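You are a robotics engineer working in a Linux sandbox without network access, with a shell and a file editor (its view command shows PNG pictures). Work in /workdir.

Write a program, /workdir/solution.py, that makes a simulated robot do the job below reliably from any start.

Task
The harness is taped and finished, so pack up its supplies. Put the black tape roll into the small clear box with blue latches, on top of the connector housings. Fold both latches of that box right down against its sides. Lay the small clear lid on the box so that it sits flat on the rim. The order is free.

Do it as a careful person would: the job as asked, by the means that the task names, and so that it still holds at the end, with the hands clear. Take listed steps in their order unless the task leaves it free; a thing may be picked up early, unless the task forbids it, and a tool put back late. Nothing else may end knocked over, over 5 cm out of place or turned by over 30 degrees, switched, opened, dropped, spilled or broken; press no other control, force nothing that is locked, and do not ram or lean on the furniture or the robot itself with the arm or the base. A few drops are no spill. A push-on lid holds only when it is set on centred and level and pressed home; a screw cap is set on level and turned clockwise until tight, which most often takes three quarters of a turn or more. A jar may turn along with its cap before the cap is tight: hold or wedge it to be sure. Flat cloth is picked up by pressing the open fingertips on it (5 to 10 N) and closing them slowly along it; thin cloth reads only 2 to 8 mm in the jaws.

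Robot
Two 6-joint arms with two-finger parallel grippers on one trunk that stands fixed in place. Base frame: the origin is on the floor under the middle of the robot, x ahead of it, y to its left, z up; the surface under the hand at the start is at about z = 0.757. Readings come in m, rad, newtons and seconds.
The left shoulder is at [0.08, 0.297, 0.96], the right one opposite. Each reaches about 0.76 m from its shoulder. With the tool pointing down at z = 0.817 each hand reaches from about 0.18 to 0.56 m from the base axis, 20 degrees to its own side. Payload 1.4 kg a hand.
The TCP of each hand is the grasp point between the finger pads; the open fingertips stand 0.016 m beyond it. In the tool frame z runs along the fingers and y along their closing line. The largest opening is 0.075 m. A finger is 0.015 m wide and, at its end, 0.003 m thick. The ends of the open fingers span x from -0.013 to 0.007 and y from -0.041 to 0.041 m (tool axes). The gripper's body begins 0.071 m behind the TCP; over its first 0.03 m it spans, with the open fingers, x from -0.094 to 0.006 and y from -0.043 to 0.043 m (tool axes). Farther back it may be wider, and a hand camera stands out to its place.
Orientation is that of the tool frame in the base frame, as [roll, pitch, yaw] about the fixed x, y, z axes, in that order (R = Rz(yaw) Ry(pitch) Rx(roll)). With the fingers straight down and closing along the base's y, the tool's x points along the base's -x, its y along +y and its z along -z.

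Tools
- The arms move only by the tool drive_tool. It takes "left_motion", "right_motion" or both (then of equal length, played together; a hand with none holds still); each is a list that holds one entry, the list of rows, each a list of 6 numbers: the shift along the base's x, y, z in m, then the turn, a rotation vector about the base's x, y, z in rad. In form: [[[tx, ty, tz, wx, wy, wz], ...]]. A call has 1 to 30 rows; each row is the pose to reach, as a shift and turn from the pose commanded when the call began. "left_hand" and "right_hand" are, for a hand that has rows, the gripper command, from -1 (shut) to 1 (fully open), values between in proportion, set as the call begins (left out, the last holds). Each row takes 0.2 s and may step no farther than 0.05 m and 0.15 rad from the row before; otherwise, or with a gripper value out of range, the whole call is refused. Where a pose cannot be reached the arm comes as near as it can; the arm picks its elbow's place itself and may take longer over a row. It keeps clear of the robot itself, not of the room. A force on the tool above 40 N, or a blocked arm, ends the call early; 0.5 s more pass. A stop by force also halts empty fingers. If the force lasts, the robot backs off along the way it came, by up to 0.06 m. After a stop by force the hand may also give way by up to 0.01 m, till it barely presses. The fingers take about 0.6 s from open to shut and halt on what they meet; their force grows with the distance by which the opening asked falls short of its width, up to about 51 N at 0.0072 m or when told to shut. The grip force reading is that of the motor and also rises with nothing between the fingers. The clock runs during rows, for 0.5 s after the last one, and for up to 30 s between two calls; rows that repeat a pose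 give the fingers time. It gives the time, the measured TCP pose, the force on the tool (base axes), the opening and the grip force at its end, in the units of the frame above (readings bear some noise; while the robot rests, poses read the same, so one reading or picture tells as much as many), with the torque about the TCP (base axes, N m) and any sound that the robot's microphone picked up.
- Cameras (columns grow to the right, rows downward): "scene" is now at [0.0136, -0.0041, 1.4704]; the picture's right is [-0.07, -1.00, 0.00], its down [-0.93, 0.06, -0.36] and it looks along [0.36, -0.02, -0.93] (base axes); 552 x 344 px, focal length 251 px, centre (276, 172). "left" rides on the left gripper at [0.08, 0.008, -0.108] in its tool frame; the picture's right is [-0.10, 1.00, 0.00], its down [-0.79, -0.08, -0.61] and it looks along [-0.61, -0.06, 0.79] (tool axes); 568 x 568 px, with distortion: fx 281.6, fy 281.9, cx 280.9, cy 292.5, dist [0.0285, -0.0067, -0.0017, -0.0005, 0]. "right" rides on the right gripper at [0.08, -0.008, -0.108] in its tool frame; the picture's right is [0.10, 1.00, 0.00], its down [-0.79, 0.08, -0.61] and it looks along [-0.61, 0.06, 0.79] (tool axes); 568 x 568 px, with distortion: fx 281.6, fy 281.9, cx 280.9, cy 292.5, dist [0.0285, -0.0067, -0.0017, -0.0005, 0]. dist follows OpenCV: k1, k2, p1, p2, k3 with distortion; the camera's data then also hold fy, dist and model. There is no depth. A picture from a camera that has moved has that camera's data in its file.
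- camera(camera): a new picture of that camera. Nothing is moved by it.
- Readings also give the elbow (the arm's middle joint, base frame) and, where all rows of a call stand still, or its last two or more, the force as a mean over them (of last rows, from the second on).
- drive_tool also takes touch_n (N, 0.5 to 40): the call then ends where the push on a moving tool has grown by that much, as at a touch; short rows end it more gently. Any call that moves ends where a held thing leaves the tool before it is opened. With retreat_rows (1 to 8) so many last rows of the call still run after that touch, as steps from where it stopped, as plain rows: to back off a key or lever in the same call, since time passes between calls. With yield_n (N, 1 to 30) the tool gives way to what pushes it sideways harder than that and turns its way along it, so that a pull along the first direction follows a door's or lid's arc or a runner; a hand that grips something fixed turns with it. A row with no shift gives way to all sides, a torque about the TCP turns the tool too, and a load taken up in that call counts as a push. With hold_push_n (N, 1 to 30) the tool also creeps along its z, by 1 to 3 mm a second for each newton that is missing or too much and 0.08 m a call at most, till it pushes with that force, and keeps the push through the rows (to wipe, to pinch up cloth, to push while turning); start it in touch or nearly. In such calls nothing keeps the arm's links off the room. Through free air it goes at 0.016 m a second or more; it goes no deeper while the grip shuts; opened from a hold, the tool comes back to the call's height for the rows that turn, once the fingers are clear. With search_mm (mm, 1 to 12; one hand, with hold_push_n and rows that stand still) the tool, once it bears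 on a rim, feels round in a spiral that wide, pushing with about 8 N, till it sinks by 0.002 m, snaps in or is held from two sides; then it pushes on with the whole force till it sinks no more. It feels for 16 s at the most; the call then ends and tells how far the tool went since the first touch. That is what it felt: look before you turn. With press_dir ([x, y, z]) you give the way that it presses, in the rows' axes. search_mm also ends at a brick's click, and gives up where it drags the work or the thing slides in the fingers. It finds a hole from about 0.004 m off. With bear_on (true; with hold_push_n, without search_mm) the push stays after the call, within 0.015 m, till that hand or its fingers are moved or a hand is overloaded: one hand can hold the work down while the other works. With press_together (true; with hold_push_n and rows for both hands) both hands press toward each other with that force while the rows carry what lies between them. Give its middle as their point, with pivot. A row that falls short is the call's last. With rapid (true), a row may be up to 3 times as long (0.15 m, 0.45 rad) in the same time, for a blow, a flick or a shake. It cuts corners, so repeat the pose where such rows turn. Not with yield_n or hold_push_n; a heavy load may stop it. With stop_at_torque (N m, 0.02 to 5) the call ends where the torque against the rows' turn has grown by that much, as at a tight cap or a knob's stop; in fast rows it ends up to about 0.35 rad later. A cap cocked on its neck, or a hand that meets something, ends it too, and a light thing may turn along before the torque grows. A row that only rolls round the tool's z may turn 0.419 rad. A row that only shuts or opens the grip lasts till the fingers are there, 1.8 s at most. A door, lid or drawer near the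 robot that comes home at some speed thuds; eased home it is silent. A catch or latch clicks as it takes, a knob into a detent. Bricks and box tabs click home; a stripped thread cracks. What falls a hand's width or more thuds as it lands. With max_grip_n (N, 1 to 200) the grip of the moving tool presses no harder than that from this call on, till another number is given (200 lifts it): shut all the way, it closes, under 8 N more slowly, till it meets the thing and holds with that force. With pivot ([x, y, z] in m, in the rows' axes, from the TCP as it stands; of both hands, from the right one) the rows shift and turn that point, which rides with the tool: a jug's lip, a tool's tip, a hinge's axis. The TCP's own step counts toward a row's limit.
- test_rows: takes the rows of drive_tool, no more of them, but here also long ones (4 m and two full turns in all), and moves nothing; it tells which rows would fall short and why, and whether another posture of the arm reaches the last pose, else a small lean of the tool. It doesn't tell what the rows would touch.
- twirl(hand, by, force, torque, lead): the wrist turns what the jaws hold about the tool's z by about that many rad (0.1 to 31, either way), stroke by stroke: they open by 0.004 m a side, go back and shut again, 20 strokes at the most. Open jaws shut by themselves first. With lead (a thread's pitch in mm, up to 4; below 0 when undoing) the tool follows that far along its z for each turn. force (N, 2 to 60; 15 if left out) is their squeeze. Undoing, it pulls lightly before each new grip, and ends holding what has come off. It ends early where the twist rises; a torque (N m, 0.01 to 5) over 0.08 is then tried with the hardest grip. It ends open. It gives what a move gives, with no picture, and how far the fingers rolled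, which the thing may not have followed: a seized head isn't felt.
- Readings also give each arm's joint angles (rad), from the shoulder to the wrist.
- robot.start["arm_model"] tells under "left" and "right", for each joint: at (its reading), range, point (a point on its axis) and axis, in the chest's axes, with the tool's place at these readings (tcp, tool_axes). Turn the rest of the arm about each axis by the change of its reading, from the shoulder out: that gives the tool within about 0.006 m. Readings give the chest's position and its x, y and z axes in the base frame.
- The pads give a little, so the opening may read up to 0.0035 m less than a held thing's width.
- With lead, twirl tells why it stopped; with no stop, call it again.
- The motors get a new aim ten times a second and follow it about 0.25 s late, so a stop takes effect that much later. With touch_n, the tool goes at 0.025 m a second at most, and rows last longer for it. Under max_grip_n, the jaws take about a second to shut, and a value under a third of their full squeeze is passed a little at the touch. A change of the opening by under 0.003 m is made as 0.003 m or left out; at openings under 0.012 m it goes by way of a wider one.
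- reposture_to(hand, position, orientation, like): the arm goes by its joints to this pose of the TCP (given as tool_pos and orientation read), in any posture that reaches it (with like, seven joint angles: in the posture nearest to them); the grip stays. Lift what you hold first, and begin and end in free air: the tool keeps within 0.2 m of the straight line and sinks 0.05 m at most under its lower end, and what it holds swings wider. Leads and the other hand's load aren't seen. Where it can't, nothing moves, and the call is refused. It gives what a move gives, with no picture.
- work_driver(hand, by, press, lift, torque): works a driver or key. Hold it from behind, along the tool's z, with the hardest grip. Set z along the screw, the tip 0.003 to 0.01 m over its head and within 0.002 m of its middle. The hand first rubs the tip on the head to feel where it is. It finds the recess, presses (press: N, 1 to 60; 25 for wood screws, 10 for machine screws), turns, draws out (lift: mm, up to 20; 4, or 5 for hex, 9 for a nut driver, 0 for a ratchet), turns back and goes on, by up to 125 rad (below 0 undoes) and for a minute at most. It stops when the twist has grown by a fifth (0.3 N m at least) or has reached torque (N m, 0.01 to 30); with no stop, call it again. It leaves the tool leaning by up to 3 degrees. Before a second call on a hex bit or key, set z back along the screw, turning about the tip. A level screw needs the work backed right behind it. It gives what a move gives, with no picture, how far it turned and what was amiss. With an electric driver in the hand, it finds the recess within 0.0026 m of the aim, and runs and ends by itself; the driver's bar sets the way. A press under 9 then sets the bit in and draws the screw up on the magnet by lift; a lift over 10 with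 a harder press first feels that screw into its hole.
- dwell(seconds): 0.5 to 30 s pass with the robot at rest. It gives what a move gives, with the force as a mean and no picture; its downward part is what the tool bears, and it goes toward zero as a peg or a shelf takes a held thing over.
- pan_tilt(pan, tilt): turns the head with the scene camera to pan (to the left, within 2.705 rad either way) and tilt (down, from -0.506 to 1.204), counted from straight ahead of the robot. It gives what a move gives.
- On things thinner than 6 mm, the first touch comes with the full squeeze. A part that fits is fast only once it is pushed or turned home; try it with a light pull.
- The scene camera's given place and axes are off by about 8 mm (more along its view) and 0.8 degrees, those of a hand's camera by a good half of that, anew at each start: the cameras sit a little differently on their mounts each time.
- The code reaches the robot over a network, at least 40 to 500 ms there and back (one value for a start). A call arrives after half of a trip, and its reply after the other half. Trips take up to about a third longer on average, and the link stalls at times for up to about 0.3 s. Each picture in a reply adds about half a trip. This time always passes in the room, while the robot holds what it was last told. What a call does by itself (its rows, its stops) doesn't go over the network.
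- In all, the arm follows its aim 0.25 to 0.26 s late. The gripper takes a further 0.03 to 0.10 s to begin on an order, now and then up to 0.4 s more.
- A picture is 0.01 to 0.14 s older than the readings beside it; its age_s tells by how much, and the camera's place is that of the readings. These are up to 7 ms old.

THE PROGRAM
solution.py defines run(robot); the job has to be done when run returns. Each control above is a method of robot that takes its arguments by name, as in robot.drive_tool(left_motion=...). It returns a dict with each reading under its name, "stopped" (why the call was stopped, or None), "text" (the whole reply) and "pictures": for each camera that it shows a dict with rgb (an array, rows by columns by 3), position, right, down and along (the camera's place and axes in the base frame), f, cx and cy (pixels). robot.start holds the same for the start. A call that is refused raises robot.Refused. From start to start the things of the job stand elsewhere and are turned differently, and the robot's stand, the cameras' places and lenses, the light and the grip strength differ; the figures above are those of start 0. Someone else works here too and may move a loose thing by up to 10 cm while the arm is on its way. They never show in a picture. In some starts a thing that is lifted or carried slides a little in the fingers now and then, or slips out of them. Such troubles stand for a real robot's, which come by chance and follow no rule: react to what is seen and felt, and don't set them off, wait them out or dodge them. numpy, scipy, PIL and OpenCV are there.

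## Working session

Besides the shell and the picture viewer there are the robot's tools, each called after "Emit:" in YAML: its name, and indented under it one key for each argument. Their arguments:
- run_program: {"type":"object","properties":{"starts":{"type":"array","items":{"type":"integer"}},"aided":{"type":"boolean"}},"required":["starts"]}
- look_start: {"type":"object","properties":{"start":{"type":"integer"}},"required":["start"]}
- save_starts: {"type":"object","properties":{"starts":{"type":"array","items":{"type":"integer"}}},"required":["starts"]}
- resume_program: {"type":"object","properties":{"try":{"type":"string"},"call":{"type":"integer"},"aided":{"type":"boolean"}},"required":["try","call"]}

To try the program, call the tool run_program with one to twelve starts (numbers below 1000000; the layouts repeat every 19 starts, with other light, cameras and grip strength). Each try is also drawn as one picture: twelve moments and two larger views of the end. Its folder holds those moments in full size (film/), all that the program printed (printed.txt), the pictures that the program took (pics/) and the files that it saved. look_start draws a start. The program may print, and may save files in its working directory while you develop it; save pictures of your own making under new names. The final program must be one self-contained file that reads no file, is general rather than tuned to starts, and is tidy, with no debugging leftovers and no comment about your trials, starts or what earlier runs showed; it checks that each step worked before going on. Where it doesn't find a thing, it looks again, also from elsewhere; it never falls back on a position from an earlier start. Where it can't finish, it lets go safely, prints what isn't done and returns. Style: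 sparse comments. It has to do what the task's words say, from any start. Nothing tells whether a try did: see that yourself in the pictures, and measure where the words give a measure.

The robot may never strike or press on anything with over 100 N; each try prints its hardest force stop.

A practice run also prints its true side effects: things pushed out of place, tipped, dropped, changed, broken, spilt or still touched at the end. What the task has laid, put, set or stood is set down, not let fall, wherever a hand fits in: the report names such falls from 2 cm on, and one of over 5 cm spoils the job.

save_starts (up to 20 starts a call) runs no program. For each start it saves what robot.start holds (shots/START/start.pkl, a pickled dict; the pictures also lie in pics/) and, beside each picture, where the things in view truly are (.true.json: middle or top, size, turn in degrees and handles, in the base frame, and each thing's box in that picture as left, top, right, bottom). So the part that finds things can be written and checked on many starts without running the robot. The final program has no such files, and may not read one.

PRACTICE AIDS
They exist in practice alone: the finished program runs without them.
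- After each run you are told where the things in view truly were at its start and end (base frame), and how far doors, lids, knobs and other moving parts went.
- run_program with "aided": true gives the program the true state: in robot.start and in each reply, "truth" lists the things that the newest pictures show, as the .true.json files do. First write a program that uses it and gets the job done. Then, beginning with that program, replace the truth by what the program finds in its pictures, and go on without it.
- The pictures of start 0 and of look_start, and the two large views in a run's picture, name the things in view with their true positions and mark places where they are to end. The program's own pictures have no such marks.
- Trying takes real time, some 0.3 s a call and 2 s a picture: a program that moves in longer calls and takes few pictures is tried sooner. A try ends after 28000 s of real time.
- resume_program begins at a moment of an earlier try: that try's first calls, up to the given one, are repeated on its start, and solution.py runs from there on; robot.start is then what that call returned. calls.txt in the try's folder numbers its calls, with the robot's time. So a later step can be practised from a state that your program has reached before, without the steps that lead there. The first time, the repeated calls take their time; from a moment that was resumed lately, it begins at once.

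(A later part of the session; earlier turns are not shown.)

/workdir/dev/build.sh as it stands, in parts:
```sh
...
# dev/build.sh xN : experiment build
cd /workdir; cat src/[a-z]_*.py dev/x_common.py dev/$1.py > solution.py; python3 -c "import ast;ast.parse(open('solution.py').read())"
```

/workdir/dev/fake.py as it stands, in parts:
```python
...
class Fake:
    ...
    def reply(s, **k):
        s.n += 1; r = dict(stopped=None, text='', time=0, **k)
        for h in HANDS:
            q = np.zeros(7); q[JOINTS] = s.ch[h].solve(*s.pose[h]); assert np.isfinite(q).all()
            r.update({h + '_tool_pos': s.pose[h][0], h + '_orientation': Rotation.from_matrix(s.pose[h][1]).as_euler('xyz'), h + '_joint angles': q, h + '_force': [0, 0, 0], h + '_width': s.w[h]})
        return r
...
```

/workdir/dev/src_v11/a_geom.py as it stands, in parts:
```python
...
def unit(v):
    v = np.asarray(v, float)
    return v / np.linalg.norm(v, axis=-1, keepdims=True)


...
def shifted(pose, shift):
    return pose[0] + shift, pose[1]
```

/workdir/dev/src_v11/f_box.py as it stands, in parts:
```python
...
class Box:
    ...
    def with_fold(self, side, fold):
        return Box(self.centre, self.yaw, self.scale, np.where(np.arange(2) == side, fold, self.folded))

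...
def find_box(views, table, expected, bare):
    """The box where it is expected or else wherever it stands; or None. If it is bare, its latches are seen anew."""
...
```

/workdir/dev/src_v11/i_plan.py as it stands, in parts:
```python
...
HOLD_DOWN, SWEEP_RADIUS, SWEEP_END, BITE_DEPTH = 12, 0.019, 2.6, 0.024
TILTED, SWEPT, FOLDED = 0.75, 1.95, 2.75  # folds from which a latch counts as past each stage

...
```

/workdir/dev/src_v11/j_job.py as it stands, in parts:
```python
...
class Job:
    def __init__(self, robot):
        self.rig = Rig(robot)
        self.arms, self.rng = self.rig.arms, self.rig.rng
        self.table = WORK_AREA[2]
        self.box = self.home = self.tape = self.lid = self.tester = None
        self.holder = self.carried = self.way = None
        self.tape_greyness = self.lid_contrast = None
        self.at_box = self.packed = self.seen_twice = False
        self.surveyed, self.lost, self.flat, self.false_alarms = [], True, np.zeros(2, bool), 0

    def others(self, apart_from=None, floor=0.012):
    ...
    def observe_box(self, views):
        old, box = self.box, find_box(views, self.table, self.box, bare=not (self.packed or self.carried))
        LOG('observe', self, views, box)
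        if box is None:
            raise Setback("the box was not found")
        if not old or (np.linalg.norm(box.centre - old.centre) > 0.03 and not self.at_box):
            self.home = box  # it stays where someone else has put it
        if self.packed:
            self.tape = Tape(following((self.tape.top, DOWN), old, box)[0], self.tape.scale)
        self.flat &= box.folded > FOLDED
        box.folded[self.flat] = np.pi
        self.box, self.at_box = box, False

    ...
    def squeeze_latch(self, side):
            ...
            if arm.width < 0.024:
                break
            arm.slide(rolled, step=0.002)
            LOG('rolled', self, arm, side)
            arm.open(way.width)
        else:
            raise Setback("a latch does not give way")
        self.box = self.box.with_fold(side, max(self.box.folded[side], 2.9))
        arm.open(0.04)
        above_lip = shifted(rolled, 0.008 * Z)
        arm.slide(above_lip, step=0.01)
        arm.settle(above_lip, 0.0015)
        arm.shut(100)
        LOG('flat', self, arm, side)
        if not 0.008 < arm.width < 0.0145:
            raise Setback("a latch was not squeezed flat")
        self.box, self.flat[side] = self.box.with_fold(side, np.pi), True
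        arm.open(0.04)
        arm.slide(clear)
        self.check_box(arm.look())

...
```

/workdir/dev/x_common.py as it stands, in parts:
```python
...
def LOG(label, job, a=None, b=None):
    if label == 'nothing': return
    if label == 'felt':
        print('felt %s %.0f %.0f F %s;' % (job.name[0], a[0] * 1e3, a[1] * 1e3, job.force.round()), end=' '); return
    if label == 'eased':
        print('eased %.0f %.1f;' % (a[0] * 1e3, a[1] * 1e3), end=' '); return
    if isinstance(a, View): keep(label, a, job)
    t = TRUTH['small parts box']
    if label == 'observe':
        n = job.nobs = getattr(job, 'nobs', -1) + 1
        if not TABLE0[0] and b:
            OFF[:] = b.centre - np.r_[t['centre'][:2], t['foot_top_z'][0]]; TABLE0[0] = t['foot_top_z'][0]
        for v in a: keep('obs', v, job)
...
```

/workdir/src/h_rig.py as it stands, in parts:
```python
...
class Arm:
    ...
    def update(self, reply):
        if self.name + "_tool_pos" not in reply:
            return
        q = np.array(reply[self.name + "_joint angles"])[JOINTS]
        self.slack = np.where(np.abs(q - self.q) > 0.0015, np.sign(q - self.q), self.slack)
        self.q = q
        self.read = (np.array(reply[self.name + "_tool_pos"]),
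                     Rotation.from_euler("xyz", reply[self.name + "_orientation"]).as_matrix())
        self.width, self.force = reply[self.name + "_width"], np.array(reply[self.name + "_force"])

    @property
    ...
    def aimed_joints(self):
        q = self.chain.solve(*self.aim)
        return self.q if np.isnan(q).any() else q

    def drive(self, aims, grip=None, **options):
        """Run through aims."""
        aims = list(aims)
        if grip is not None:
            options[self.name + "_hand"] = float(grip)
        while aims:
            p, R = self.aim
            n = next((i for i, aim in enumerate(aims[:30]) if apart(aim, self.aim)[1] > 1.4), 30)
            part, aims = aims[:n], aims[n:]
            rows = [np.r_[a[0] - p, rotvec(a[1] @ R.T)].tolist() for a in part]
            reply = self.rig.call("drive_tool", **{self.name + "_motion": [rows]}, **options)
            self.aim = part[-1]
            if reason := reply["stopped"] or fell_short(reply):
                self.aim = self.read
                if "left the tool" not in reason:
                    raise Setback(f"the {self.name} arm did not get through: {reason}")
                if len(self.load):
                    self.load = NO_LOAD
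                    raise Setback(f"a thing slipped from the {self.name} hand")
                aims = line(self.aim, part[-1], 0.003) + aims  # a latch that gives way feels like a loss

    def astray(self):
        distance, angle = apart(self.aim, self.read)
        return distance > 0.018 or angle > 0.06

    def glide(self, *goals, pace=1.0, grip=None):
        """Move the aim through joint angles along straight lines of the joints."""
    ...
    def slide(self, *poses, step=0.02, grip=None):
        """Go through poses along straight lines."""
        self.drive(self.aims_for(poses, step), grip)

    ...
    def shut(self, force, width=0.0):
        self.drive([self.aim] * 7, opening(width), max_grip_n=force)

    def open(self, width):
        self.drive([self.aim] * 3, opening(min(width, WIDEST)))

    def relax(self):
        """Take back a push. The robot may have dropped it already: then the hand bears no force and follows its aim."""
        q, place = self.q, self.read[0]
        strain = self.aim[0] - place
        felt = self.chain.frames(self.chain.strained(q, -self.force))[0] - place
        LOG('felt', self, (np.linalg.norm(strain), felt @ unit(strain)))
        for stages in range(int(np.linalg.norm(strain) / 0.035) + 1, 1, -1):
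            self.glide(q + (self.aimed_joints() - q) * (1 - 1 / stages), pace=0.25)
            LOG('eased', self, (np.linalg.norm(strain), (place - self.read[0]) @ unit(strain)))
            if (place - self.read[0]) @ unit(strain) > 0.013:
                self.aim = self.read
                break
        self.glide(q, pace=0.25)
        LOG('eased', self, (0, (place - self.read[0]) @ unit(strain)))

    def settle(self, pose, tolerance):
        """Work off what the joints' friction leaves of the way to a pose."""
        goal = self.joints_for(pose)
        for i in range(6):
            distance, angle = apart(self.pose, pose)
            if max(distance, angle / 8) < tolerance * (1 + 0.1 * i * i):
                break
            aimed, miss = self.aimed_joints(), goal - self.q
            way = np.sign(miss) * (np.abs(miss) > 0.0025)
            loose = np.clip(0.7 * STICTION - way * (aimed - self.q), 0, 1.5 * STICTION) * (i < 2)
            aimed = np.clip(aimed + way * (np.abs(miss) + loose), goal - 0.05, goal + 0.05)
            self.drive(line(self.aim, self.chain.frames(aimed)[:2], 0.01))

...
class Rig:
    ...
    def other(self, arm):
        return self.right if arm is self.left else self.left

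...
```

```bash
cd /workdir && sed -n 135,200p src/i_plan.py && sed -n 1,110p src/f_box.py
```

```text
        hub = pinch(hinge + shift * along - 0.003 * spoke(out, tilt + np.pi / 2), out, tilt, flip, lean)
        poses = [shifted(hub, SWEEP_RADIUS * spoke(out, angle)) for angle in (folded - 0.75, 1.9, SWEEP_END)]
        poses = [shifted(poses[0], 0.02 * spoke(out, tilt)), *poses, shifted(poses[-1], 0.03 * spoke(out, tilt))]
        drafts.append((0.5 * lean ** 2 + 10 * abs(shift) + 2 * abs(tilt - 0.7), poses))
    return ways(arm, drafts, 0.0, *split(box, others, 2 * side, 4 + side), -14 * Z)


def squeezing_ways(arm, box, others, side):
    """Ways to squeeze a latch against its wall. Its lip does not slide on the pads, so the hand rolls along with it."""
    out, hinge = box.out(side), box.hinge(side)
    drafts = []
    for flip, lean, shift, tilt in itertools.product((1, -1), LEANS, (-0.025, 0, 0.025), (0.1, 0.2, 0.3)):
        inside = hinge + shift * np.cross(Z, out) - 0.0115 * out - BITE_DEPTH * Z
        bite = pinch(inside + 0.017 * spoke(out, np.pi / 2 - tilt), out, -tilt, flip, lean)
        rolled = pinch(inside + 0.009 * out, out, 0.07, flip, lean)
        poses = [shifted(bite, 0.042 * spoke(out, -tilt)), bite, rolled, shifted(rolled, 0.046 * Z)]
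        drafts.append((0.5 * lean ** 2 + 20 * abs(shift) + 3 * (0.3 - tilt), poses))
    return ways(arm, drafts, 0.058, *split(box, others, 2 * side, 4 + side, 6))


def arm_gap(way, standing, aimed):
    """Clearance between a way and the other arm. The robot also keeps the arms' aims apart."""
    centres, radii = way.balls
    pairs = (centres, standing), (centres, aimed), (way.aimed[1:-1], aimed)
    return np.min([gap((mine, radii), (theirs, radii)) for path, theirs in pairs for mine in path], axis=0)


def paired(arms, work, box, others, side):
    """Cost and ways of working on a latch with one hand while the other holds the box."""
    best = np.inf, None, None
    for worker, holder in (arms, arms[::-1]):
        found = work(worker, box, others, side)[:30]
        holds = holding_ways(holder, box, others, side) if found else []
        if not holds:
            continue
        standing, aimed, costs = map(np.array, zip(*[(way.balls[0][-1], way.aimed[-1], way.cost) for way in holds]))
        for way in found:
            if way.cost + costs[0] > best[0]:
                break
            gaps = arm_gap(way, standing, aimed)
            total = np.where(gaps > 0.012, way.cost + costs + 3 * shortfall(gaps, 0.04), np.inf)
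            if total.min() < best[0]:
                best = total.min(), way, holds[total.argmin()]
    return best


def latch_cost(arms, box, others, side):
    """How awkward the rest of the work on a latch is."""
    fold, hanging = box.folded[side], box.with_fold(side, SWEEP_END)
    cost = min([way.cost for arm in arms for way in squeezing_ways(arm, hanging, others, side)], default=np.inf)
    if fold < TILTED and cost < np.inf:
        cost += paired(arms, tilting_ways, box, others, side)[0]
    if fold < SWEPT and cost < np.inf:
        cost += paired(arms, sweeping_ways, box.with_fold(side, max(fold, 1.0)), others, side)[0]
    return cost


def handiest_turn(arms, box, others, side):
    """The turn of the box, if any, that brings a latch within easy reach."""
    corners = np.array(list(itertools.product((-1, 0, 1), (-1, 0, 1), [1]))) * np.r_[BOX_HALF, 0.016]
    best = latch_cost(arms, box, others, side), 0.0
    for turn in np.outer((0.25, 0.4, 0.55, 0.75, 1.0, 1.3), (1, -1)).ravel():
        swept = np.concatenate([box.centre + corners @ rot((box.yaw + t) * Z).T for t in np.linspace(0, turn, 6)[1:]])
        cost = 2 + 3 * abs(turn) + 3 * (min(distance(swept).min() for distance in others) < 0.003)
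        if cost < best[0]:
            cost += latch_cost(arms, Box(box.centre, box.yaw + turn, box.scale, box.folded), others, side)


# ---------------------------------------------------------------- finding the box

BOX_HALF = np.array([0.0575, 0.075])  # across the latches and along them, at the rim
BOX_HEIGHT, BOX_WALL, BOX_DRAFT, HOUSINGS = 0.055, 0.0025, 0.085, 0.014
HINGE_OUT, HINGE_UP, LATCH_HALF = 0.064, 0.049, 0.0418
LATCH_SECTION = np.array([[3, -1.5], [-1.5, -1.5], [-8, 24], [-7.5, 25.5], [1.6, 24.5]]) / 1000  # upright: out, up
BLUE = (0.045, 0.14)


def overexposed(view):
    return cv2.blur(view.rgb, (5, 5)).max(2) > 251


def table_colour(view):
    if "white" not in view.cache:
        free = view.free() & ~overexposed(view)
        uv = np.round(view.project(grid(WORK_AREA, 0.3, 0.008))).reshape(-1, 2).astype(int)
        u, v = uv[((uv >= 0) & (uv < free.shape[::-1])).all(1)].T
        colours = view.rgb[v, u][free[v, u]].astype(float)
        colours = colours[(colours[:, 1] < 1.25 * colours[:, [0, 2]].min(1)) & (colours[:, 2] < 1.7 * colours[:, 0])]
        colours = colours if len(colours) > 20 else np.full((1, 3), 140.0)
        view.cache["white"] = np.median(colours[colours.sum(1) >= np.percentile(colours.sum(1), 40)], axis=0)
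    return view.cache["white"]


def relative(view):
    return view.rgb / table_colour(view)


def blueness(view):
    c = cv2.GaussianBlur(relative(view), (0, 0), 0.7)
    return np.clip((c[..., 2] - c[..., :2].max(-1)) / np.maximum(c[..., 2] + 0.1, 0.7), 0, 0.4)


def tint(view):
    """The faint green of clear plastic over the table, about 1; NaN where something else is behind it."""
    c = np.log(relative(view) + 0.05)
    red, green, blue = np.moveaxis(cv2.blur(c, (5, 5)), 2, 0)
    plain = (np.abs(red - green) < 0.06) & (np.abs((red + green) / 2 - blue - 0.05) < 0.13) & (green > -0.6)
    return np.where(plain & ~overexposed(view), c @ [-23, 44, -23], np.nan)


def level_crossings(image, value):
    """Sub-pixel points at which an image passes a value, and the directions in which it falls there."""
    slope = np.nan_to_num(np.dstack(np.gradient(cv2.blur(image, (3, 3)))[::-1]))
    found = []
    for a, b, step in ((image[:-1], image[1:], [0, 1]), (image[:, :-1], image[:, 1:], [1, 0])):
        rows, cols = np.nonzero((a - value) * (b - value) < 0)
        share = (value - a[rows, cols]) / (b[rows, cols] - a[rows, cols])
        found.append(np.c_[np.c_[cols, rows] + share[:, None] * step, -unit(slope[rows, cols] + 1e-9)])
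    return np.hsplit(np.concatenate(found)[::2], 2)


def outside_hull(view, corners, xy, outward):
    """Distance in pixels from edge points to that part of a convex body's outline which faces as they do."""
    local = (corners - view.t) @ view.R
    flat = local[:, :2] / np.maximum(local[:, 2:], 0.02)
    hull = flat[cv2.convexHull(flat.astype(np.float32), returnPoints=False).ravel()]
    edges = np.roll(hull, -1, 0) - hull
    normals = unit(np.c_[edges[:, 1], -edges[:, 0]])
    beyond = (xy @ normals.T - (hull * normals).sum(1)) * view.f[0]
    return (beyond - 30 * (outward @ normals.T < 0)).max(1)


def best_match(pattern, step, turns):
    """Score, offset from the middle and turn at which every image of pattern(x, y) fits its kernel best."""
    flat = grid(np.zeros(3), 0.11, step)
    best = (-np.inf,)
    for turn in turns:
        local = flat @ rot(turn * Z)
        scores = np.min([cv2.filter2D(image.astype(np.float32), -1, kernel.astype(np.float32),
                                      borderType=cv2.BORDER_CONSTANT)
                         for image, kernel in pattern(local[..., 0], local[..., 1])], axis=0)
        cell = np.unravel_index(scores.argmax(), scores.shape)
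        best = max(best, (scores[cell], *((np.array(cell) - len(scores) // 2) * step), turn))
    return best[0], np.array([best[1], best[2], 0]), best[3]


def versus(inside, outside):
    return inside / inside.sum() - outside / outside.sum()


class Box:
    """The box: the middle of its foot, its turn and size, and how far each latch is folded from upright."""

    def __init__(self, centre, yaw, scale=1.0, folded=(0.0, 0.0)):
        self.centre, self.yaw, self.scale, self.folded = centre, yaw, scale, np.array(folded, float)

    def out(self, side):
        return level(self.yaw + side * np.pi)

    def rim(self):
        return self.centre + self.scale * BOX_HEIGHT * Z

    def hinge(self, side):
        return self.centre + self.scale * (HINGE_OUT * self.out(side) + HINGE_UP * Z)

    def latch(self, side):
        out = self.out(side)
        along = np.cross(Z, out)
        section = LATCH_SECTION @ [out, Z] @ rot(self.folded[side] * along).T
        return self.hinge(side) + self.scale * np.r_[section + LATCH_HALF * along, section - LATCH_HALF * along]

    def wall(self, k):
        """Middle, axes and half sizes of a wall: 0 and 2 bear the latches, 1 and 3 are the short ones."""
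        out = level(self.yaw + k * np.pi / 2)
        along = np.cross(Z, out)
        axes = rot(BOX_DRAFT * along) @ np.c_[out, along, Z]
```

```bash
cd /workdir && python3 - <<'EOF'
import re,glob,numpy as np
first=[];later=[];odd=[];flat=[];bite=[]
for f in sorted(glob.glob('runs/0[6-8]*/log.txt')):
    seen=[0,0]
    for l in open(f):
        m=re.search(r'obs(\d+) \d+ err .* folds (-?\d+) (-?\d+) true (-?\d+) (-?\d+)',l)
        if m:
            for s in (0,1):
                e,t=int(m[2+s]),int(m[4+s])
                if t>=178:
                    (later if seen[s] else first).append(e); seen[s]=1
                elif t>135: odd.append((f[5:17],e,t))
        m=re.search(r'(flat|bite) +(\w) tip (-?\d+) (-?\d+) folds \[ *(-?\d+)\. +(-?\d+)\.\] w ([\d.]+) .* tilt (\d+)',l)
        if m: (flat if m[1]=='flat' else bite).append((f[5:17],int(m[3]),int(m[4]),int(m[5]),int(m[6]),float(m[7]),int(m[8])))
import collections
print(sorted(collections.Counter(first).items())); print(sorted(collections.Counter(later).items())); print(odd)
print(len(flat), [x for x in flat if any(135<v<179 for v in x[3:5])])
for k,n in ((2,'tipz'),(5,'w'),(6,'tilt')): print(n, sorted(collections.Counter(x[k] for x in flat).items()))
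print('bite w', sorted(collections.Counter(round(x[5]) for x in bite).items()))
EOF
```

```text
[(24, 1), (172, 1), (173, 2), (174, 3), (175, 3), (176, 11), (177, 19), (178, 27), (179, 34), (180, 13), (181, 2), (182, 3), (183, 3), (188, 1)]
[(-3, 1), (-2, 2), (-1, 4), (0, 6), (1, 4), (2, 2), (3, 1), (4, 4), (5, 1), (7, 2), (11, 1), (13, 2), (16, 1), (19, 1), (38, 1), (108, 1), (109, 1), (116, 1), (155, 1), (158, 2), (159, 1), (160, 3), (161, 2), (165, 2), (166, 1), (167, 1), (168, 1), (169, 4), (170, 3), (171, 1), (172, 2), (173, 5), (174, 9), (175, 18), (176, 28), (177, 50), (178, 58), (179, 54), (180, 184), (181, 17), (182, 6), (183, 3), (184, 3), (187, 1), (194, 1)]
[('061_start210', 152, 151), ('067_start400', 156, 154), ('070_start412', 117, 142), ('070_start412', 121, 142), ('070_start412', 136, 142), ('070_start412', 142, 146), ('084_start430', 165, 163), ('084_start430', 165, 163), ('084_start430', 180, 163), ('084_start430', 180, 163)]
128 [('070_start412', -2, -14, 142, 0, 0.0, 0), ('070_start412', -6, -11, 180, 146, 3.1, 22), ('084_start430', -3, -10, 180, 163, 12.3, 12)]
tipz [(-18, 1), (-17, 4), (-16, 11), (-15, 24), (-14, 20), (-13, 29), (-12, 18), (-11, 15), (-10, 4), (-9, 2)]
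w [(0.0, 1), (3.1, 1), (11.0, 1), (11.2, 2), (11.3, 1), (11.4, 2), (11.5, 5), (11.6, 9), (11.7, 10), (11.8, 13), (11.9, 8), (12.0, 14), (12.1, 7), (12.2, 23), (12.3, 6), (12.4, 10), (12.5, 11), (12.6, 2), (12.9, 1), (20.1, 1)]
tilt [(0, 120), (1, 5), (2, 1), (12, 1), (22, 1)]
bite w [(13, 1), (15, 1), (16, 5), (17, 20), (18, 65), (19, 31), (20, 4), (22, 1)]
```

```bash
cd /workdir && python3 - <<'EOF'
p='src/h_rig.py'; s=open(p).read()
old=s[s.index("    def relax(self):"):s.index("    def settle(self")]
new='''    def relax(self):
        """Take back a push by stages. If the robot has dropped it already, the hand follows its aim."""
        q, strain = self.q, self.read[0] - self.aim[0]
        for stages in range(int(np.linalg.norm(strain) / 0.035) + 1, 1, -1):
            place = self.read[0]
            self.glide(q + (self.aimed_joints() - q) * (1 - 1 / stages), pace=0.25)
            LOG('eased', self, (np.linalg.norm(strain), (self.read[0] - place) @ unit(strain)))
            if (self.read[0] - place) @ unit(strain) > 0.008:
                self.aim = self.read
                break
        self.glide(q, pace=0.25)

'''
s=s.replace(old,new)
s=s.replace('''        self.width, self.force = reply[self.name + "_width"], np.array(reply[self.name + "_force"])
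''','''        self.width, self.support = reply[self.name + "_width"], reply[self.name + "_force"][2]
''')
s=s.replace('''        aims = list(aims)
        if grip''','''        aims, other = list(aims), self.rig.other(self)
        if grip''')
s=s.replace('''            p, R = self.aim
            n = next''','''            (p, R), support = self.aim, other.support
            n = next''')
s=s.replace('''            self.aim = part[-1]
''','''            self.aim = part[-1]
            LOG('support', other, support)
            if other.astray() and other.support < min(support - 6, 4):
                other.aim = other.read  # the robot has dropped the other hand's push
''')
open(p,'w').write(s)

p='src/j_job.py'; s=open(p).read()
s=s.replace('''        self.surveyed, self.lost, self.flat, self.false_alarms = [], True, np.zeros(2, bool), 0
''','''        self.surveyed, self.lost, self.false_alarms = [], True, 0
        self.flat, self.squeezes = np.zeros(2, bool), np.zeros(2, int)
''')
s=s.replace('''        old, box = self.box, find_box(views, self.table, self.box, bare=not (self.packed or self.carried))
''','''        bare = not (self.packed or self.carried)
        old, box = self.box, find_box(views, self.table, self.box, bare)
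''')
s=s.replace('''        self.flat &= box.folded > FOLDED
''','''        self.flat &= box.folded > np.where(bare & (self.squeezes < 3), RIGHT_DOWN, FOLDED)
''')
old=s[s.index("        arm.open(0.04)\n        above_lip"):s.index("        if not 0.008 < arm.width < 0.0145")]
new='''        above_lip = shifted(rolled, 0.008 * Z)
        for _ in range(2):  # a latch that still stands out wedges the hand upward the first time
            arm.open(0.04)
            arm.slide(above_lip, step=0.01)
            arm.settle(above_lip, 0.0015)
            arm.shut(100)
            LOG('flat', self, arm, side)
'''
s=s.replace(old,new)
s=s.replace('''        self.box, self.flat[side] = self.box.with_fold(side, np.pi), True
''','''        self.box, self.flat[side] = self.box.with_fold(side, np.pi), True
        self.squeezes[side] += 1
''')
open(p,'w').write(s)

p='src/i_plan.py'; s=open(p).read()
s=s.replace("TILTED, SWEPT, FOLDED = 0.75, 1.95, 2.75  #","TILTED, SWEPT, FOLDED, RIGHT_DOWN = 0.75, 1.95, 2.75, 3.01  #")
open(p,'w').write(s)

p='dev/x_common.py'; s=open(p).read()
a=s.index("    if label == 'felt':"); b=s.index("    if label == 'eased':")
s=s[:a]+'''    if label == 'support':
        if job.astray() and (a - job.support > 2 or job.support < 6): print('support %.1f %.1f;' % (a, job.support), end=' ')
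        return
'''+s[b:]
open(p,'w').write(s)
EOF
grep -n "def find_box" -A32 src/f_box.py; grep -n "FOLDED" src/*.py; bash dev/build.sh x12
```

```text
222:def find_box(views, table, expected, bare):
223-    """The box where it is expected or else wherever it stands; or None. If it is bare, its latches are seen anew."""
224-    def guesses():
225-        if expected:
226-            yield expected
227-            yield spot_box(views, table, expected.folded)
228-        if bare:
229-            for folded in (0, 0), (np.pi, np.pi), (0, np.pi), (0, 1.3), (1.3, np.pi):
230-                yield spot_box(views, table, folded)
231-        else:
232-            for side in (0, 1):
233-                yield spot_box(views, table, expected.folded, [side])
234-
235-    found, spread = [], [0.007, 0.007, 0.0003, 0.07, 0 if expected else 0.008, 0.05 * bare, 0.05 * bare]
236-    for box in filter(None, guesses()):
237-        for _ in range(4):
238-            guess = box = Box(np.r_[box.centre[:2], table], box.yaw, expected.scale if expected else 1, box.folded)
239-            for gates in (30, 12), (30, 12, 5, 3):
240-                box = (box.refolded(views) if bare else box).refined(views, spread, gates)
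241-            if np.linalg.norm(box.centre - guess.centre) < 0.01:
242-                break
243-        if box.fits(views):
244-            found.append(box)
245-            if box.agreement(views, bare)[1].min() > 0.75:
246-                break
247-    box = max(found, default=None, key=lambda box: box.scores(views).sum())
248-    if box and expected and np.cos(box.yaw - expected.yaw) < 0:
249-        return Box(box.centre, box.yaw + np.pi, box.scale, box.folded[::-1])
250-    return box
src/i_plan.py:81:TILTED, SWEPT, FOLDED, RIGHT_DOWN = 0.75, 1.95, 2.75, 3.01  # folds from which a latch counts as past each stage
src/j_job.py:105:        self.flat &= box.folded > np.where(bare & (self.squeezes < 3), RIGHT_DOWN, FOLDED)
```

Emit:
run_program:
  starts: [430,434,435,436,437,438]
  aided: true

```text
start 430: the program ran to its end; ended at 950 s after 421 calls; force stops 0; side effects: none; picture: runs/085_start430/film.png
truly, at the start (base frame, m): left latch of the small parts box middle [0.5, 0.098, 0.816], turned to 180.0 degrees (shut 0.0, open 180.0); right latch of the small parts box middle [0.558, -0.014, 0.816], turned to 180.0 degrees (shut 0.0, open 180.0); insulating tape middle [0.644, -0.121, 0.763], turned -42.0 degrees; small parts box middle [0.529, 0.042, 0.78], turned -62.0 degrees; small box lid middle [0.329, -0.186, 0.763], turned 16.0 degrees; small box rim top [0.529, 0.042, 0.808], turned -62.0 degrees; connector housing middle [0.474, 0.048, 0.762], turned -62.0 degrees; connector housing middle [0.501, 0.062, 0.762], turned -174.0 degrees; connector housing middle [0.488, 0.021, 0.762], turned -155.0 degrees; connector housing middle [0.528, 0.076, 0.762], turned 96.0 degrees; connector housing middle [0.503,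 -0.006, 0.762], turned -134.0 degrees; connector housing middle [0.515, 0.035, 0.762], turned -43.0 degrees; connector housing middle [0.555, 0.091, 0.762], turned 52.0 degrees; connector housing middle [0.542, 0.049, 0.762], turned -63.0 degrees; 6-way harness connector middle [0.564, 0.21, 0.757], turned -133.0 degrees; connector housing middle [0.53, 0.008, 0.762], turned 36.0 degrees
truly, at the end (base frame, m): left latch of the small parts box middle [0.497, 0.1, 0.787], turned to -0.0 degrees (shut 0.0, open 180.0); right latch of the small parts box middle [0.56, -0.014, 0.787], turned to -0.0 degrees (shut 0.0, open 180.0); insulating tape middle [0.522, 0.041, 0.776], turned 10.0 degrees; small parts box middle [0.528, 0.043, 0.78], turned -61.0 degrees; small box lid middle [0.525, 0.044, 0.818], turned -61.0 degrees; small box rim top [0.528, 0.043, 0.808], turned -61.0 degrees
truly, parts that move: left latch of the small parts box turns from 0 (shut) to 180 (open) degrees: 180 at the start, -0 to 180 on the way, -0 at the end; right latch of the small parts box turns from 0 (shut) to 180 (open) degrees: 180 at the start, -0 to 180 on the way, -0 at the end; tester power switch turns from -22 (shut) to 22 (open) degrees: -22 at the start, -22 to -22 on the way, -22 at the end; test button slides from 0 (shut) to 4 (open) mm: -0 at the start, -0 to -0 on the way, -0 at the end
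[] []  lid -2 -2 z 65 yaw 0 tilt 0

start 434: the program ran to its end; ended at 575 s after 329 calls; force stops 0; side effects: none; picture: runs/085_start434/film.png
truly, at the start (base frame, m): left latch of the small parts box middle [0.499, 0.181, 0.832], turned to 180.0 degrees (shut 0.0, open 180.0); right latch of the small parts box middle [0.486, 0.055, 0.832], turned to 180.0 degrees (shut 0.0, open 180.0); insulating tape middle [0.518, -0.238, 0.778], turned 71.0 degrees; small parts box middle [0.492, 0.118, 0.796], turned -96.0 degrees; small box lid middle [0.381, -0.135, 0.778], turned 80.0 degrees; small box rim top [0.492, 0.118, 0.823], turned -96.0 degrees; connector housing middle [0.444, 0.092, 0.777], turned -168.0 degrees; connector housing middle [0.474, 0.089, 0.777], turned 3.0 degrees; connector housing middle [0.447, 0.123, 0.777], turned 171.0 degrees; connector housing middle [0.477, 0.12, 0.777], turned -77.0 degrees; connector housing middle [0.504, 0.086, 0.777], turned 13.0 degrees; connector housing middle [0.45, 0.153, 0.777], turned -95.0 degrees; connector housing middle [0.507, 0.116, 0.777], turned -96.0 degrees; connector housing middle [0.48, 0.15, 0.777], turned 153.0 degrees; connector housing middle [0.535, 0.083, 0.777], turned -119.0 degrees; connector housing middle [0.51, 0.147, 0.777], turned 62.0 degrees
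truly, at the end (base frame, m): left latch of the small parts box middle [0.504, 0.182, 0.803], turned to -0.0 degrees (shut 0.0, open 180.0); right latch of the small parts box middle [0.491, 0.052, 0.803], turned to -0.0 degrees (shut 0.0, open 180.0); insulating tape middle [0.5, 0.115, 0.792], turned 70.0 degrees; small parts box middle [0.497, 0.117, 0.796], turned -96.0 degrees; small box lid middle [0.498, 0.115, 0.833], turned 84.0 degrees; small box rim top [0.497, 0.117, 0.823], turned -96.0 degrees
truly, parts that move: left latch of the small parts box turns from 0 (shut) to 180 (open) degrees: 180 at the start, -0 to 180 on the way, -0 at the end; right latch of the small parts box turns from 0 (shut) to 180 (open) degrees: 180 at the start, -0 to 180 on the way, -0 at the end; test button slides from 0 (shut) to 4 (open) mm: -0 at the start, -0 to -0 on the way, -0 at the end; tester power switch turns from -22 (shut) to 22 (open) degrees: -22 at the start, -22 to -22 on the way, -22 at the end
[] []  lid 2 1 z 65 yaw 0 tilt 0

start 435: the program ran to its end; ended at 849 s after 394 calls; force stops 0; side effects: none; picture: runs/085_start435/film.png
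truly, at the start (base frame, m): left latch of the small parts box middle [0.527, 0.065, 0.824], turned to 180.0 degrees (shut 0.0, open 180.0); right latch of the small parts box middle [0.426, -0.01, 0.824], turned to 180.0 degrees (shut 0.0, open 180.0); insulating tape middle [0.424, -0.313, 0.77], turned -138.0 degrees; small parts box middle [0.477, 0.028, 0.788], turned -144.0 degrees; small box lid middle [0.339, -0.19, 0.77], turned -37.0 degrees; small box rim top [0.477, 0.028, 0.815], turned -144.0 degrees; connector housing middle [0.425, 0.046, 0.769], turned 145.0 degrees; connector housing middle [0.45, 0.064, 0.769], turned 123.0 degrees; connector housing middle [0.474, 0.082, 0.769], turned -143.0 degrees; connector housing middle [0.443, 0.022, 0.769], turned -45.0 degrees; connector housing middle [0.468, 0.04, 0.769], turned -124.0 degrees; connector housing middle [0.461, -0.003, 0.769], turned -35.0 degrees; connector housing middle [0.479, -0.027, 0.769], turned -167.0 degrees; connector housing middle [0.492, 0.058, 0.769], turned 105.0 degrees; connector housing middle [0.486, 0.015, 0.769], turned -144.0 degrees; connector housing middle [0.504, -0.009, 0.769], turned -75.0 degrees
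truly, at the end (base frame, m): left latch of the small parts box middle [0.533, 0.065, 0.795], turned to -0.0 degrees (shut 0.0, open 180.0); right latch of the small parts box middle [0.427, -0.011, 0.795], turned to -0.0 degrees (shut 0.0, open 180.0); insulating tape middle [0.479, 0.026, 0.783], turned -136.0 degrees; small parts box middle [0.48, 0.027, 0.788], turned -145.0 degrees; small box lid middle [0.48, 0.024, 0.825], turned 36.0 degrees; small box rim top [0.48, 0.027, 0.815], turned -145.0 degrees; small plug housing middle [0.577, -0.566, 0.777], turned 108.0 degrees; small plug housing middle [0.575, -0.577, 0.777], turned 159.0 degrees; grey lead terminal farther from the olive bench middle [0.511, -0.284, 0.762], turned 162.0 degrees
truly, parts that move: left latch of the small parts box turns from 0 (shut) to 180 (open) degrees: 180 at the start, -0 to 180 on the way, -0 at the end; right latch of the small parts box turns from 0 (shut) to 180 (open) degrees: 180 at the start, -0 to 180 on the way, -0 at the end; tester power switch turns from -22 (shut) to 22 (open) degrees: -22 at the start, -22 to -22 on the way, -22 at the end; test button slides from 0 (shut) to 4 (open) mm: -0 at the start, -0 to -0 on the way, -0 at the end
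['the tape is not where it was seen.'] []  lid 2 2 z 65 yaw 1 tilt 0

start 436: the program ran to its end; ended at 705 s after 322 calls; force stops 0; side effects: none; picture: runs/085_start436/film.png
truly, at the start (base frame, m): left latch of the small parts box middle [0.54, -0.047, 0.819], turned to 180.0 degrees (shut 0.0, open 180.0); right latch of the small parts box middle [0.487, -0.162, 0.819], turned to 180.0 degrees (shut 0.0, open 180.0); insulating tape middle [0.475, -0.31, 0.765], turned 72.0 degrees; small parts box middle [0.514, -0.105, 0.783], turned -115.0 degrees; small box lid middle [0.317, -0.24, 0.765], turned 16.0 degrees; small box rim top [0.514, -0.105, 0.81], turned -115.0 degrees; connector housing middle [0.459, -0.113, 0.764], turned 174.0 degrees; connector housing middle [0.487, -0.126, 0.764], turned -16.0 degrees; connector housing middle [0.472, -0.086, 0.764], turned 152.0 degrees; connector housing middle [0.515, -0.139, 0.764], turned -6.0 degrees; grey lead terminal farther from the olive bench middle [0.545, -0.284, 0.757], turned 160.0 degrees; connector housing middle [0.5, -0.098, 0.764], turned -96.0 degrees; connector housing middle [0.543, -0.151, 0.764], turned -138.0 degrees; connector housing middle [0.527, -0.111, 0.764], turned -115.0 degrees; connector housing middle [0.485, -0.058, 0.764], turned -114.0 degrees; connector housing middle [0.512, -0.071, 0.764], turned 134.0 degrees
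truly, at the end (base frame, m): left latch of the small parts box middle [0.546, -0.049, 0.79], turned to -0.0 degrees (shut 0.0, open 180.0); right latch of the small parts box middle [0.486, -0.164, 0.79], turned to -0.0 degrees (shut 0.0, open 180.0); insulating tape middle [0.516, -0.106, 0.779], turned 74.0 degrees; small parts box middle [0.516, -0.107, 0.783], turned -117.0 degrees; small box lid middle [0.514, -0.107, 0.82], turned 62.0 degrees; small box rim top [0.516, -0.107, 0.81], turned -117.0 degrees
truly, parts that move: left latch of the small parts box turns from 0 (shut) to 180 (open) degrees: 180 at the start, -0 to 180 on the way, -0 at the end; right latch of the small parts box turns from 0 (shut) to 180 (open) degrees: 180 at the start, -0 to 180 on the way, -0 at the end; tester power switch turns from -22 (shut) to 22 (open) degrees: -22 at the start, -22 to -22 on the way, -22 at the end; test button slides from 0 (shut) to 4 (open) mm: -0 at the start, -0 to -0 on the way, -0 at the end
[] []  lid 1 -2 z 65 yaw -1 tilt 0

start 437: the program ran to its end; ended at 1019 s after 458 calls; force stops 0; side effects: none; picture: runs/085_start437/film.png
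truly, at the start (base frame, m): left latch of the small parts box middle [0.498, 0.196, 0.821], turned to 180.0 degrees (shut 0.0, open 180.0); right latch of the small parts box middle [0.424, 0.094, 0.821], turned to 180.0 degrees (shut 0.0, open 180.0); insulating tape middle [0.48, -0.212, 0.766], turned 19.0 degrees; small parts box middle [0.461, 0.145, 0.785], turned -126.0 degrees; small box lid middle [0.388, -0.03, 0.767], turned 120.0 degrees; small box rim top [0.461, 0.145, 0.812], turned -126.0 degrees; connector housing middle [0.43, 0.13, 0.766], turned -27.0 degrees; connector housing middle [0.406, 0.147, 0.766], turned 162.0 degrees; connector housing middle [0.455, 0.112, 0.766], turned -17.0 degrees; connector housing middle [0.48, 0.094, 0.766], turned -149.0 degrees; grey lead terminal farther from the olive bench middle [0.535, -0.168, 0.759], turned 171.0 degrees; connector housing middle [0.448, 0.154, 0.766], turned -107.0 degrees; connector housing middle [0.424, 0.172, 0.766], turned 141.0 degrees; connector housing middle [0.473, 0.136, 0.766], turned -126.0 degrees; connector housing middle [0.498, 0.118, 0.766], turned -57.0 degrees; connector housing middle [0.441, 0.197, 0.766], turned -125.0 degrees
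truly, at the end (base frame, m): left latch of the small parts box middle [0.503, 0.196, 0.792], turned to -0.0 degrees (shut 0.0, open 180.0); right latch of the small parts box middle [0.426, 0.091, 0.792], turned to -0.0 degrees (shut 0.0, open 180.0); insulating tape middle [0.464, 0.143, 0.78], turned 18.0 degrees; small parts box middle [0.465, 0.144, 0.785], turned -126.0 degrees; small box lid middle [0.464, 0.143, 0.822], turned 54.0 degrees; small box rim top [0.465, 0.144, 0.812], turned -126.0 degrees; small black harness plug middle [0.504, 0.304, 0.76], turned 137.0 degrees
truly, parts that move: left latch of the small parts box turns from 0 (shut) to 180 (open) degrees: 180 at the start, -0 to 180 on the way, -0 at the end; right latch of the small parts box turns from 0 (shut) to 180 (open) degrees: 180 at the start, -0 to 180 on the way, -0 at the end; tester power switch turns from -22 (shut) to 22 (open) degrees: -22 at the start, -22 to -22 on the way, -22 at the end; test button slides from 0 (shut) to 4 (open) mm: -0 at the start, -0 to -0 on the way, -0 at the end
['a latch did not go far enough.'] []  lid 1 -0 z 65 yaw 0 tilt 0

start 438: the program ran to its end; ended at 820 s after 420 calls; force stops 0; side effects: none; picture: runs/085_start438/film.png
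truly, at the start (base frame, m): left latch of the small parts box middle [0.555, 0.182, 0.825], turned to 180.0 degrees (shut 0.0, open 180.0); right latch of the small parts box middle [0.436, 0.222, 0.825], turned to 180.0 degrees (shut 0.0, open 180.0); insulating tape middle [0.665, -0.026, 0.77], turned 11.0 degrees; small parts box middle [0.495, 0.202, 0.789], turned 161.0 degrees; small box lid middle [0.339, 0.052, 0.771], turned 57.0 degrees; small box rim top [0.495, 0.202, 0.816], turned 161.0 degrees; connector housing middle [0.462, 0.198, 0.77], turned -90.0 degrees; connector housing middle [0.471, 0.227, 0.77], turned -100.0 degrees; connector housing middle [0.452, 0.169, 0.77], turned 138.0 degrees; connector housing middle [0.481, 0.255, 0.77], turned 90.0 degrees; connector housing middle [0.49, 0.188, 0.77], turned 161.0 degrees; connector housing middle [0.481, 0.159, 0.77], turned -130.0 degrees; connector housing middle [0.5, 0.217, 0.77], turned -180.0 degrees; connector housing middle [0.51, 0.246, 0.77], turned 68.0 degrees; connector housing middle [0.519, 0.178, 0.77], turned -40.0 degrees; connector housing middle [0.51, 0.149, 0.77], turned -85.0 degrees
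truly, at the end (base frame, m): left latch of the small parts box middle [0.56, 0.18, 0.796], turned to -0.0 degrees (shut 0.0, open 180.0); right latch of the small parts box middle [0.437, 0.222, 0.796], turned to -0.0 degrees (shut 0.0, open 180.0); insulating tape middle [0.488, 0.179, 0.784], turned 65.0 degrees; small parts box middle [0.498, 0.201, 0.789], turned 161.0 degrees; small box lid middle [0.494, 0.199, 0.826], turned -19.0 degrees; small box rim top [0.498, 0.201, 0.816], turned 161.0 degrees; connector housing middle [0.487, 0.254, 0.77], turned 85.0 degrees; connector housing middle [0.473, 0.228, 0.77], turned -101.0 degrees; connector housing middle [0.465, 0.196, 0.77], turned -94.0 degrees; connector housing middle [0.512, 0.245, 0.77], turned 72.0 degrees
truly, parts that move: left latch of the small parts box turns from 0 (shut) to 180 (open) degrees: 180 at the start, -0 to 180 on the way, -0 at the end; right latch of the small parts box turns from 0 (shut) to 180 (open) degrees: 180 at the start, -0 to 180 on the way, -0 at the end; test button slides from 0 (shut) to 4 (open) mm: -0 at the start, -0 to -0 on the way, -0 at the end; tester power switch turns from -22 (shut) to 22 (open) degrees: -22 at the start, -22 to -22 on the way, -22 at the end
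[] []  lid 3 3 z 65 yaw 0 tilt 0
```

```bash
cd /workdir; grep -oh "support [-0-9.]* [-0-9.]*" runs/085_*/log.txt | tr '\n' ';'; echo; grep -oh "eased [0-9]* [-0-9.]*" runs/085_*/log.txt | awk '{print $3}' | sort -n | tr '\n' ' '; echo; for f in runs/085_*/log.txt; do echo $f; grep -o "\(bite\|flat\)  .*" $f | sed 's/F \[.*tilt/tilt/; s/  */ /g' | tr '\n' '|'; echo; grep -o "obs[12] [0-9]* err.*agree" $f | sed 's/err.*folds//' | tr '\n' '|'; echo; done; grep -v SNAPSHOT runs/085_start438/log.txt | tail -22 | cut -c1-200
```

```text
support 1.5 2.0;support 2.0 1.7;support 1.7 1.1;support 1.1 2.1;support 2.1 2.0;support 2.0 2.3;support 2.3 1.5;
-0.3 -0.1 0.6 1.0 1.1 1.1 1.1 1.1 1.1 1.2 1.2 1.2 1.3 1.3 1.4 1.4 1.4 1.4 1.5 1.5 1.5 1.6 1.6 1.6 1.6 1.6 1.6 1.7 1.7 1.8 1.9 1.9 2.0 2.0 2.1 2.1 2.2 2.3 2.3 2.5 2.6 2.6 
runs/085_start430/log.txt
bite l tip -2 -6 folds [171. 0.] w 16.4 tilt 5|flat l tip -1 -14 folds [180. 0.] w 12.3 tilt 0|flat l tip -2 -14 folds [180. 0.] w 12.3 tilt 0|bite r tip 2 -16 folds [180. 164.] w 17.8 tilt 1|flat r tip -3 -12 folds [180. 180.] w 11.9 tilt 0|flat r tip -3 -12 folds [180. 180.] w 11.5 tilt 0|
obs1 8  180 180 true 180 180 agree|obs2 8  178 182 true 180 180 agree|
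runs/085_start434/log.txt
bite l tip 2 -16 folds [166. 0.] w 19.0 tilt 2|flat l tip -4 -16 folds [180. 0.] w 12.4 tilt 0|flat l tip -2 -13 folds [180. 0.] w 12.1 tilt 0|bite l tip 3 -15 folds [180. 164.] w 17.7 tilt 1|flat l tip -4 -14 folds [180. 180.] w 11.9 tilt 0|flat l tip -3 -13 folds [180. 180.] w 11.7 tilt 0|
obs1 8  178 178 true 180 180 agree|obs2 8  179 179 true 180 180 agree|
runs/085_start435/log.txt
bite l tip 3 -18 folds [165. 0.] w 19.2 tilt 0|flat l tip -3 -14 folds [180. 0.] w 12.0 tilt 0|flat l tip -1 -13 folds [180. 0.] w 12.0 tilt 0|bite l tip 2 -15 folds [180. 170.] w 17.8 tilt 2|flat l tip -3 -16 folds [180. 180.] w 12.3 tilt 0|flat l tip -2 -14 folds [180. 180.] w 12.0 tilt 0|
obs1 8  178 176 true 180 180 agree|obs2 8  176 178 true 180 180 agree|
runs/085_start436/log.txt
bite r tip 2 -13 folds [ 0. 165.] w 18.5 tilt 2|flat r tip -2 -14 folds [ 0. 180.] w 12.2 tilt 0|flat r tip -2 -14 folds [ 0. 180.] w 12.2 tilt 0|bite r tip 2 -12 folds [166. 180.] w 18.1 tilt 2|flat r tip -3 -11 folds [180. 180.] w 11.8 tilt 0|flat r tip -1 -12 folds [180. 180.] w 11.8 tilt 0|
obs1 8  179 178 true 180 180 agree|obs2 8  180 175 true 180 180 agree|
runs/085_start437/log.txt
bite l tip 4 -21 folds [166. 0.] w 19.6 tilt 1|flat l tip -4 -16 folds [180. 0.] w 12.0 tilt 0|flat l tip -2 -16 folds [180. 0.] w 12.0 tilt 0|bite l tip 1 -15 folds [180. 166.] w 18.5 tilt 2|flat l tip -3 -15 folds [180. 180.] w 12.3 tilt 0|flat l tip -2 -14 folds [180. 180.] w 12.3 tilt 0|
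obs1 8  179 69 true 180 69 agree|obs2 8  178 177 true 180 180 agree|
runs/085_start438/log.txt
bite l tip 1 -13 folds [178. 0.] w 17.1 tilt 6|flat l tip -3 -14 folds [180. 0.] w 12.2 tilt 0|flat l tip -3 -14 folds [180. 0.] w 12.2 tilt 0|bite l tip 5 -17 folds [180. 164.] w 18.2 tilt 1|flat l tip -2 -15 folds [180. 180.] w 12.0 tilt 0|flat l tip -1 -12 folds [180. 180.] w 11.8 tilt 0|bite l tip 5 -19 folds [180. 180.] w 18.4 tilt 1|flat l tip -2 -15 folds [180. 180.] w 12.2 tilt 0|flat l tip -3 -16 folds [180. 180.] w 12.2 tilt 0|
obs1 8  171 184 true 180 180 agree|obs2 8  175 178 true 180 180 agree|
flat     l tip -2 -15 folds [180. 180.] w 12.2 F [ 2. -1. -1.] | box [0.481, 0.196] 142.0 tilt 0
flat     l tip -3 -16 folds [180. 180.] w 12.2 F [-4.  1. -0.] | box [0.483, 0.195] 142.0 tilt 0
chk err -0 -1 0.3 folds 179 179 true 180 180 agree [0.94 0.93] box 482 195 142
obs2 8 err 0 -1 0.1 folds 175 178 true 180 180 agree [0.91 0.95] box 482 195 142
  tape [6. 2. 5.] 0.26 lid [ -1.   0. -10.] -0.9 0.50 0.91 | true tape -280 61 z 9 yaw 49 tilt 0  lid 25 201 z 10 yaw -85 tilt 0
chk err -0 -2 0.2 folds 179 178 true 180 180 agree [0.93 0.9 ] box 482 195 142
took l w 2.7; chk err -1 -1 0.1 folds 178 179 true 180 180 agree [0.93 0.93] box 499 201 161
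obs3 8 err 2 -1 0.0 folds 175 175 true 180 180 agree [0.8 1. ] box 499 201 161
  tape [11. -1.  6.] 0.05 lid [  1.  -1. -10.] -0.3 0.52 0.99 | true tape -231 161 z 9 yaw 30 tilt 0  lid 103 193 z 10 yaw 76 tilt 0
tape (array([12., -1.,  8.]), 0.251) (array([11., -1.,  6.]), -0.017) tape -231 161 z 9 yaw 30 tilt 0
grasped  r tipz 6.5 tape -229 164 z 10 yaw 24 tilt 1 w 15.6 F [-4. -2. -0.] | box [0.499, 0.201] 161.0 tilt 0
chk err 6 -0 0.2 folds 178 179 true 180 180 agree [0.78 0.68] box 499 201 161
lowered  r tipz 22.4 tape 2 24 z 27 yaw 85 tilt 1 w 15.6 F [-4. -4. -1.] | box [0.499, 0.201] 161.0 tilt 0
obs4 8 err 1 -1 0.1 folds 175 181 true 180 180 agree [0.91 0.98] box 498 201 161
  tape [ 0. -1.  8.] 0.20 lid [ -0.   0. -10.] -0.9 0.46 0.93 | true tape 2 24 z 23 yaw 84 tilt 0  lid 102 193 z 10 yaw 76 tilt 0
lid 0.76 (array([  4.,  -2., -10.]), 0.9) (array([ -0.,   0., -10.]), -0.9)
grasped  l tipz 10.1  lid 102 192 z 10 yaw 75 tilt 0 w 5.3 F [-0. -0.  2.] | box [0.498, 0.201] 161.0 tilt 0
tape (array([ 5.,  1., 10.]), 0.084) (array([ 0., -1.,  8.]), 0.007) tape 2 24 z 23 yaw 84 tilt 0
over     l tipz 71.6  lid 1 3 z 73 yaw 0 tilt 2 w 5.3 F [ 3. -1.  1.] | box [0.498, 0.201] 161.0 tilt 0
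home     l tipz 63.6  lid 1 3 z 67 yaw 0 tilt 1 w 5.3 F [-8.  2. -2.] | box [0.498, 0.201] 161.0 tilt 0
obs5 8 err 0 -0 0.7 folds 180 180 true 180 180 agree [0.88 0.95] box 498 201 161
  tape [ 0. -1.  9.] 0.05 lid [-1. -0. -8.] 0.1 0.39 1.00 | true tape 2 24 z 23 yaw 84 tilt 0  lid 3 3 z 65 yaw 0 tilt 0
```

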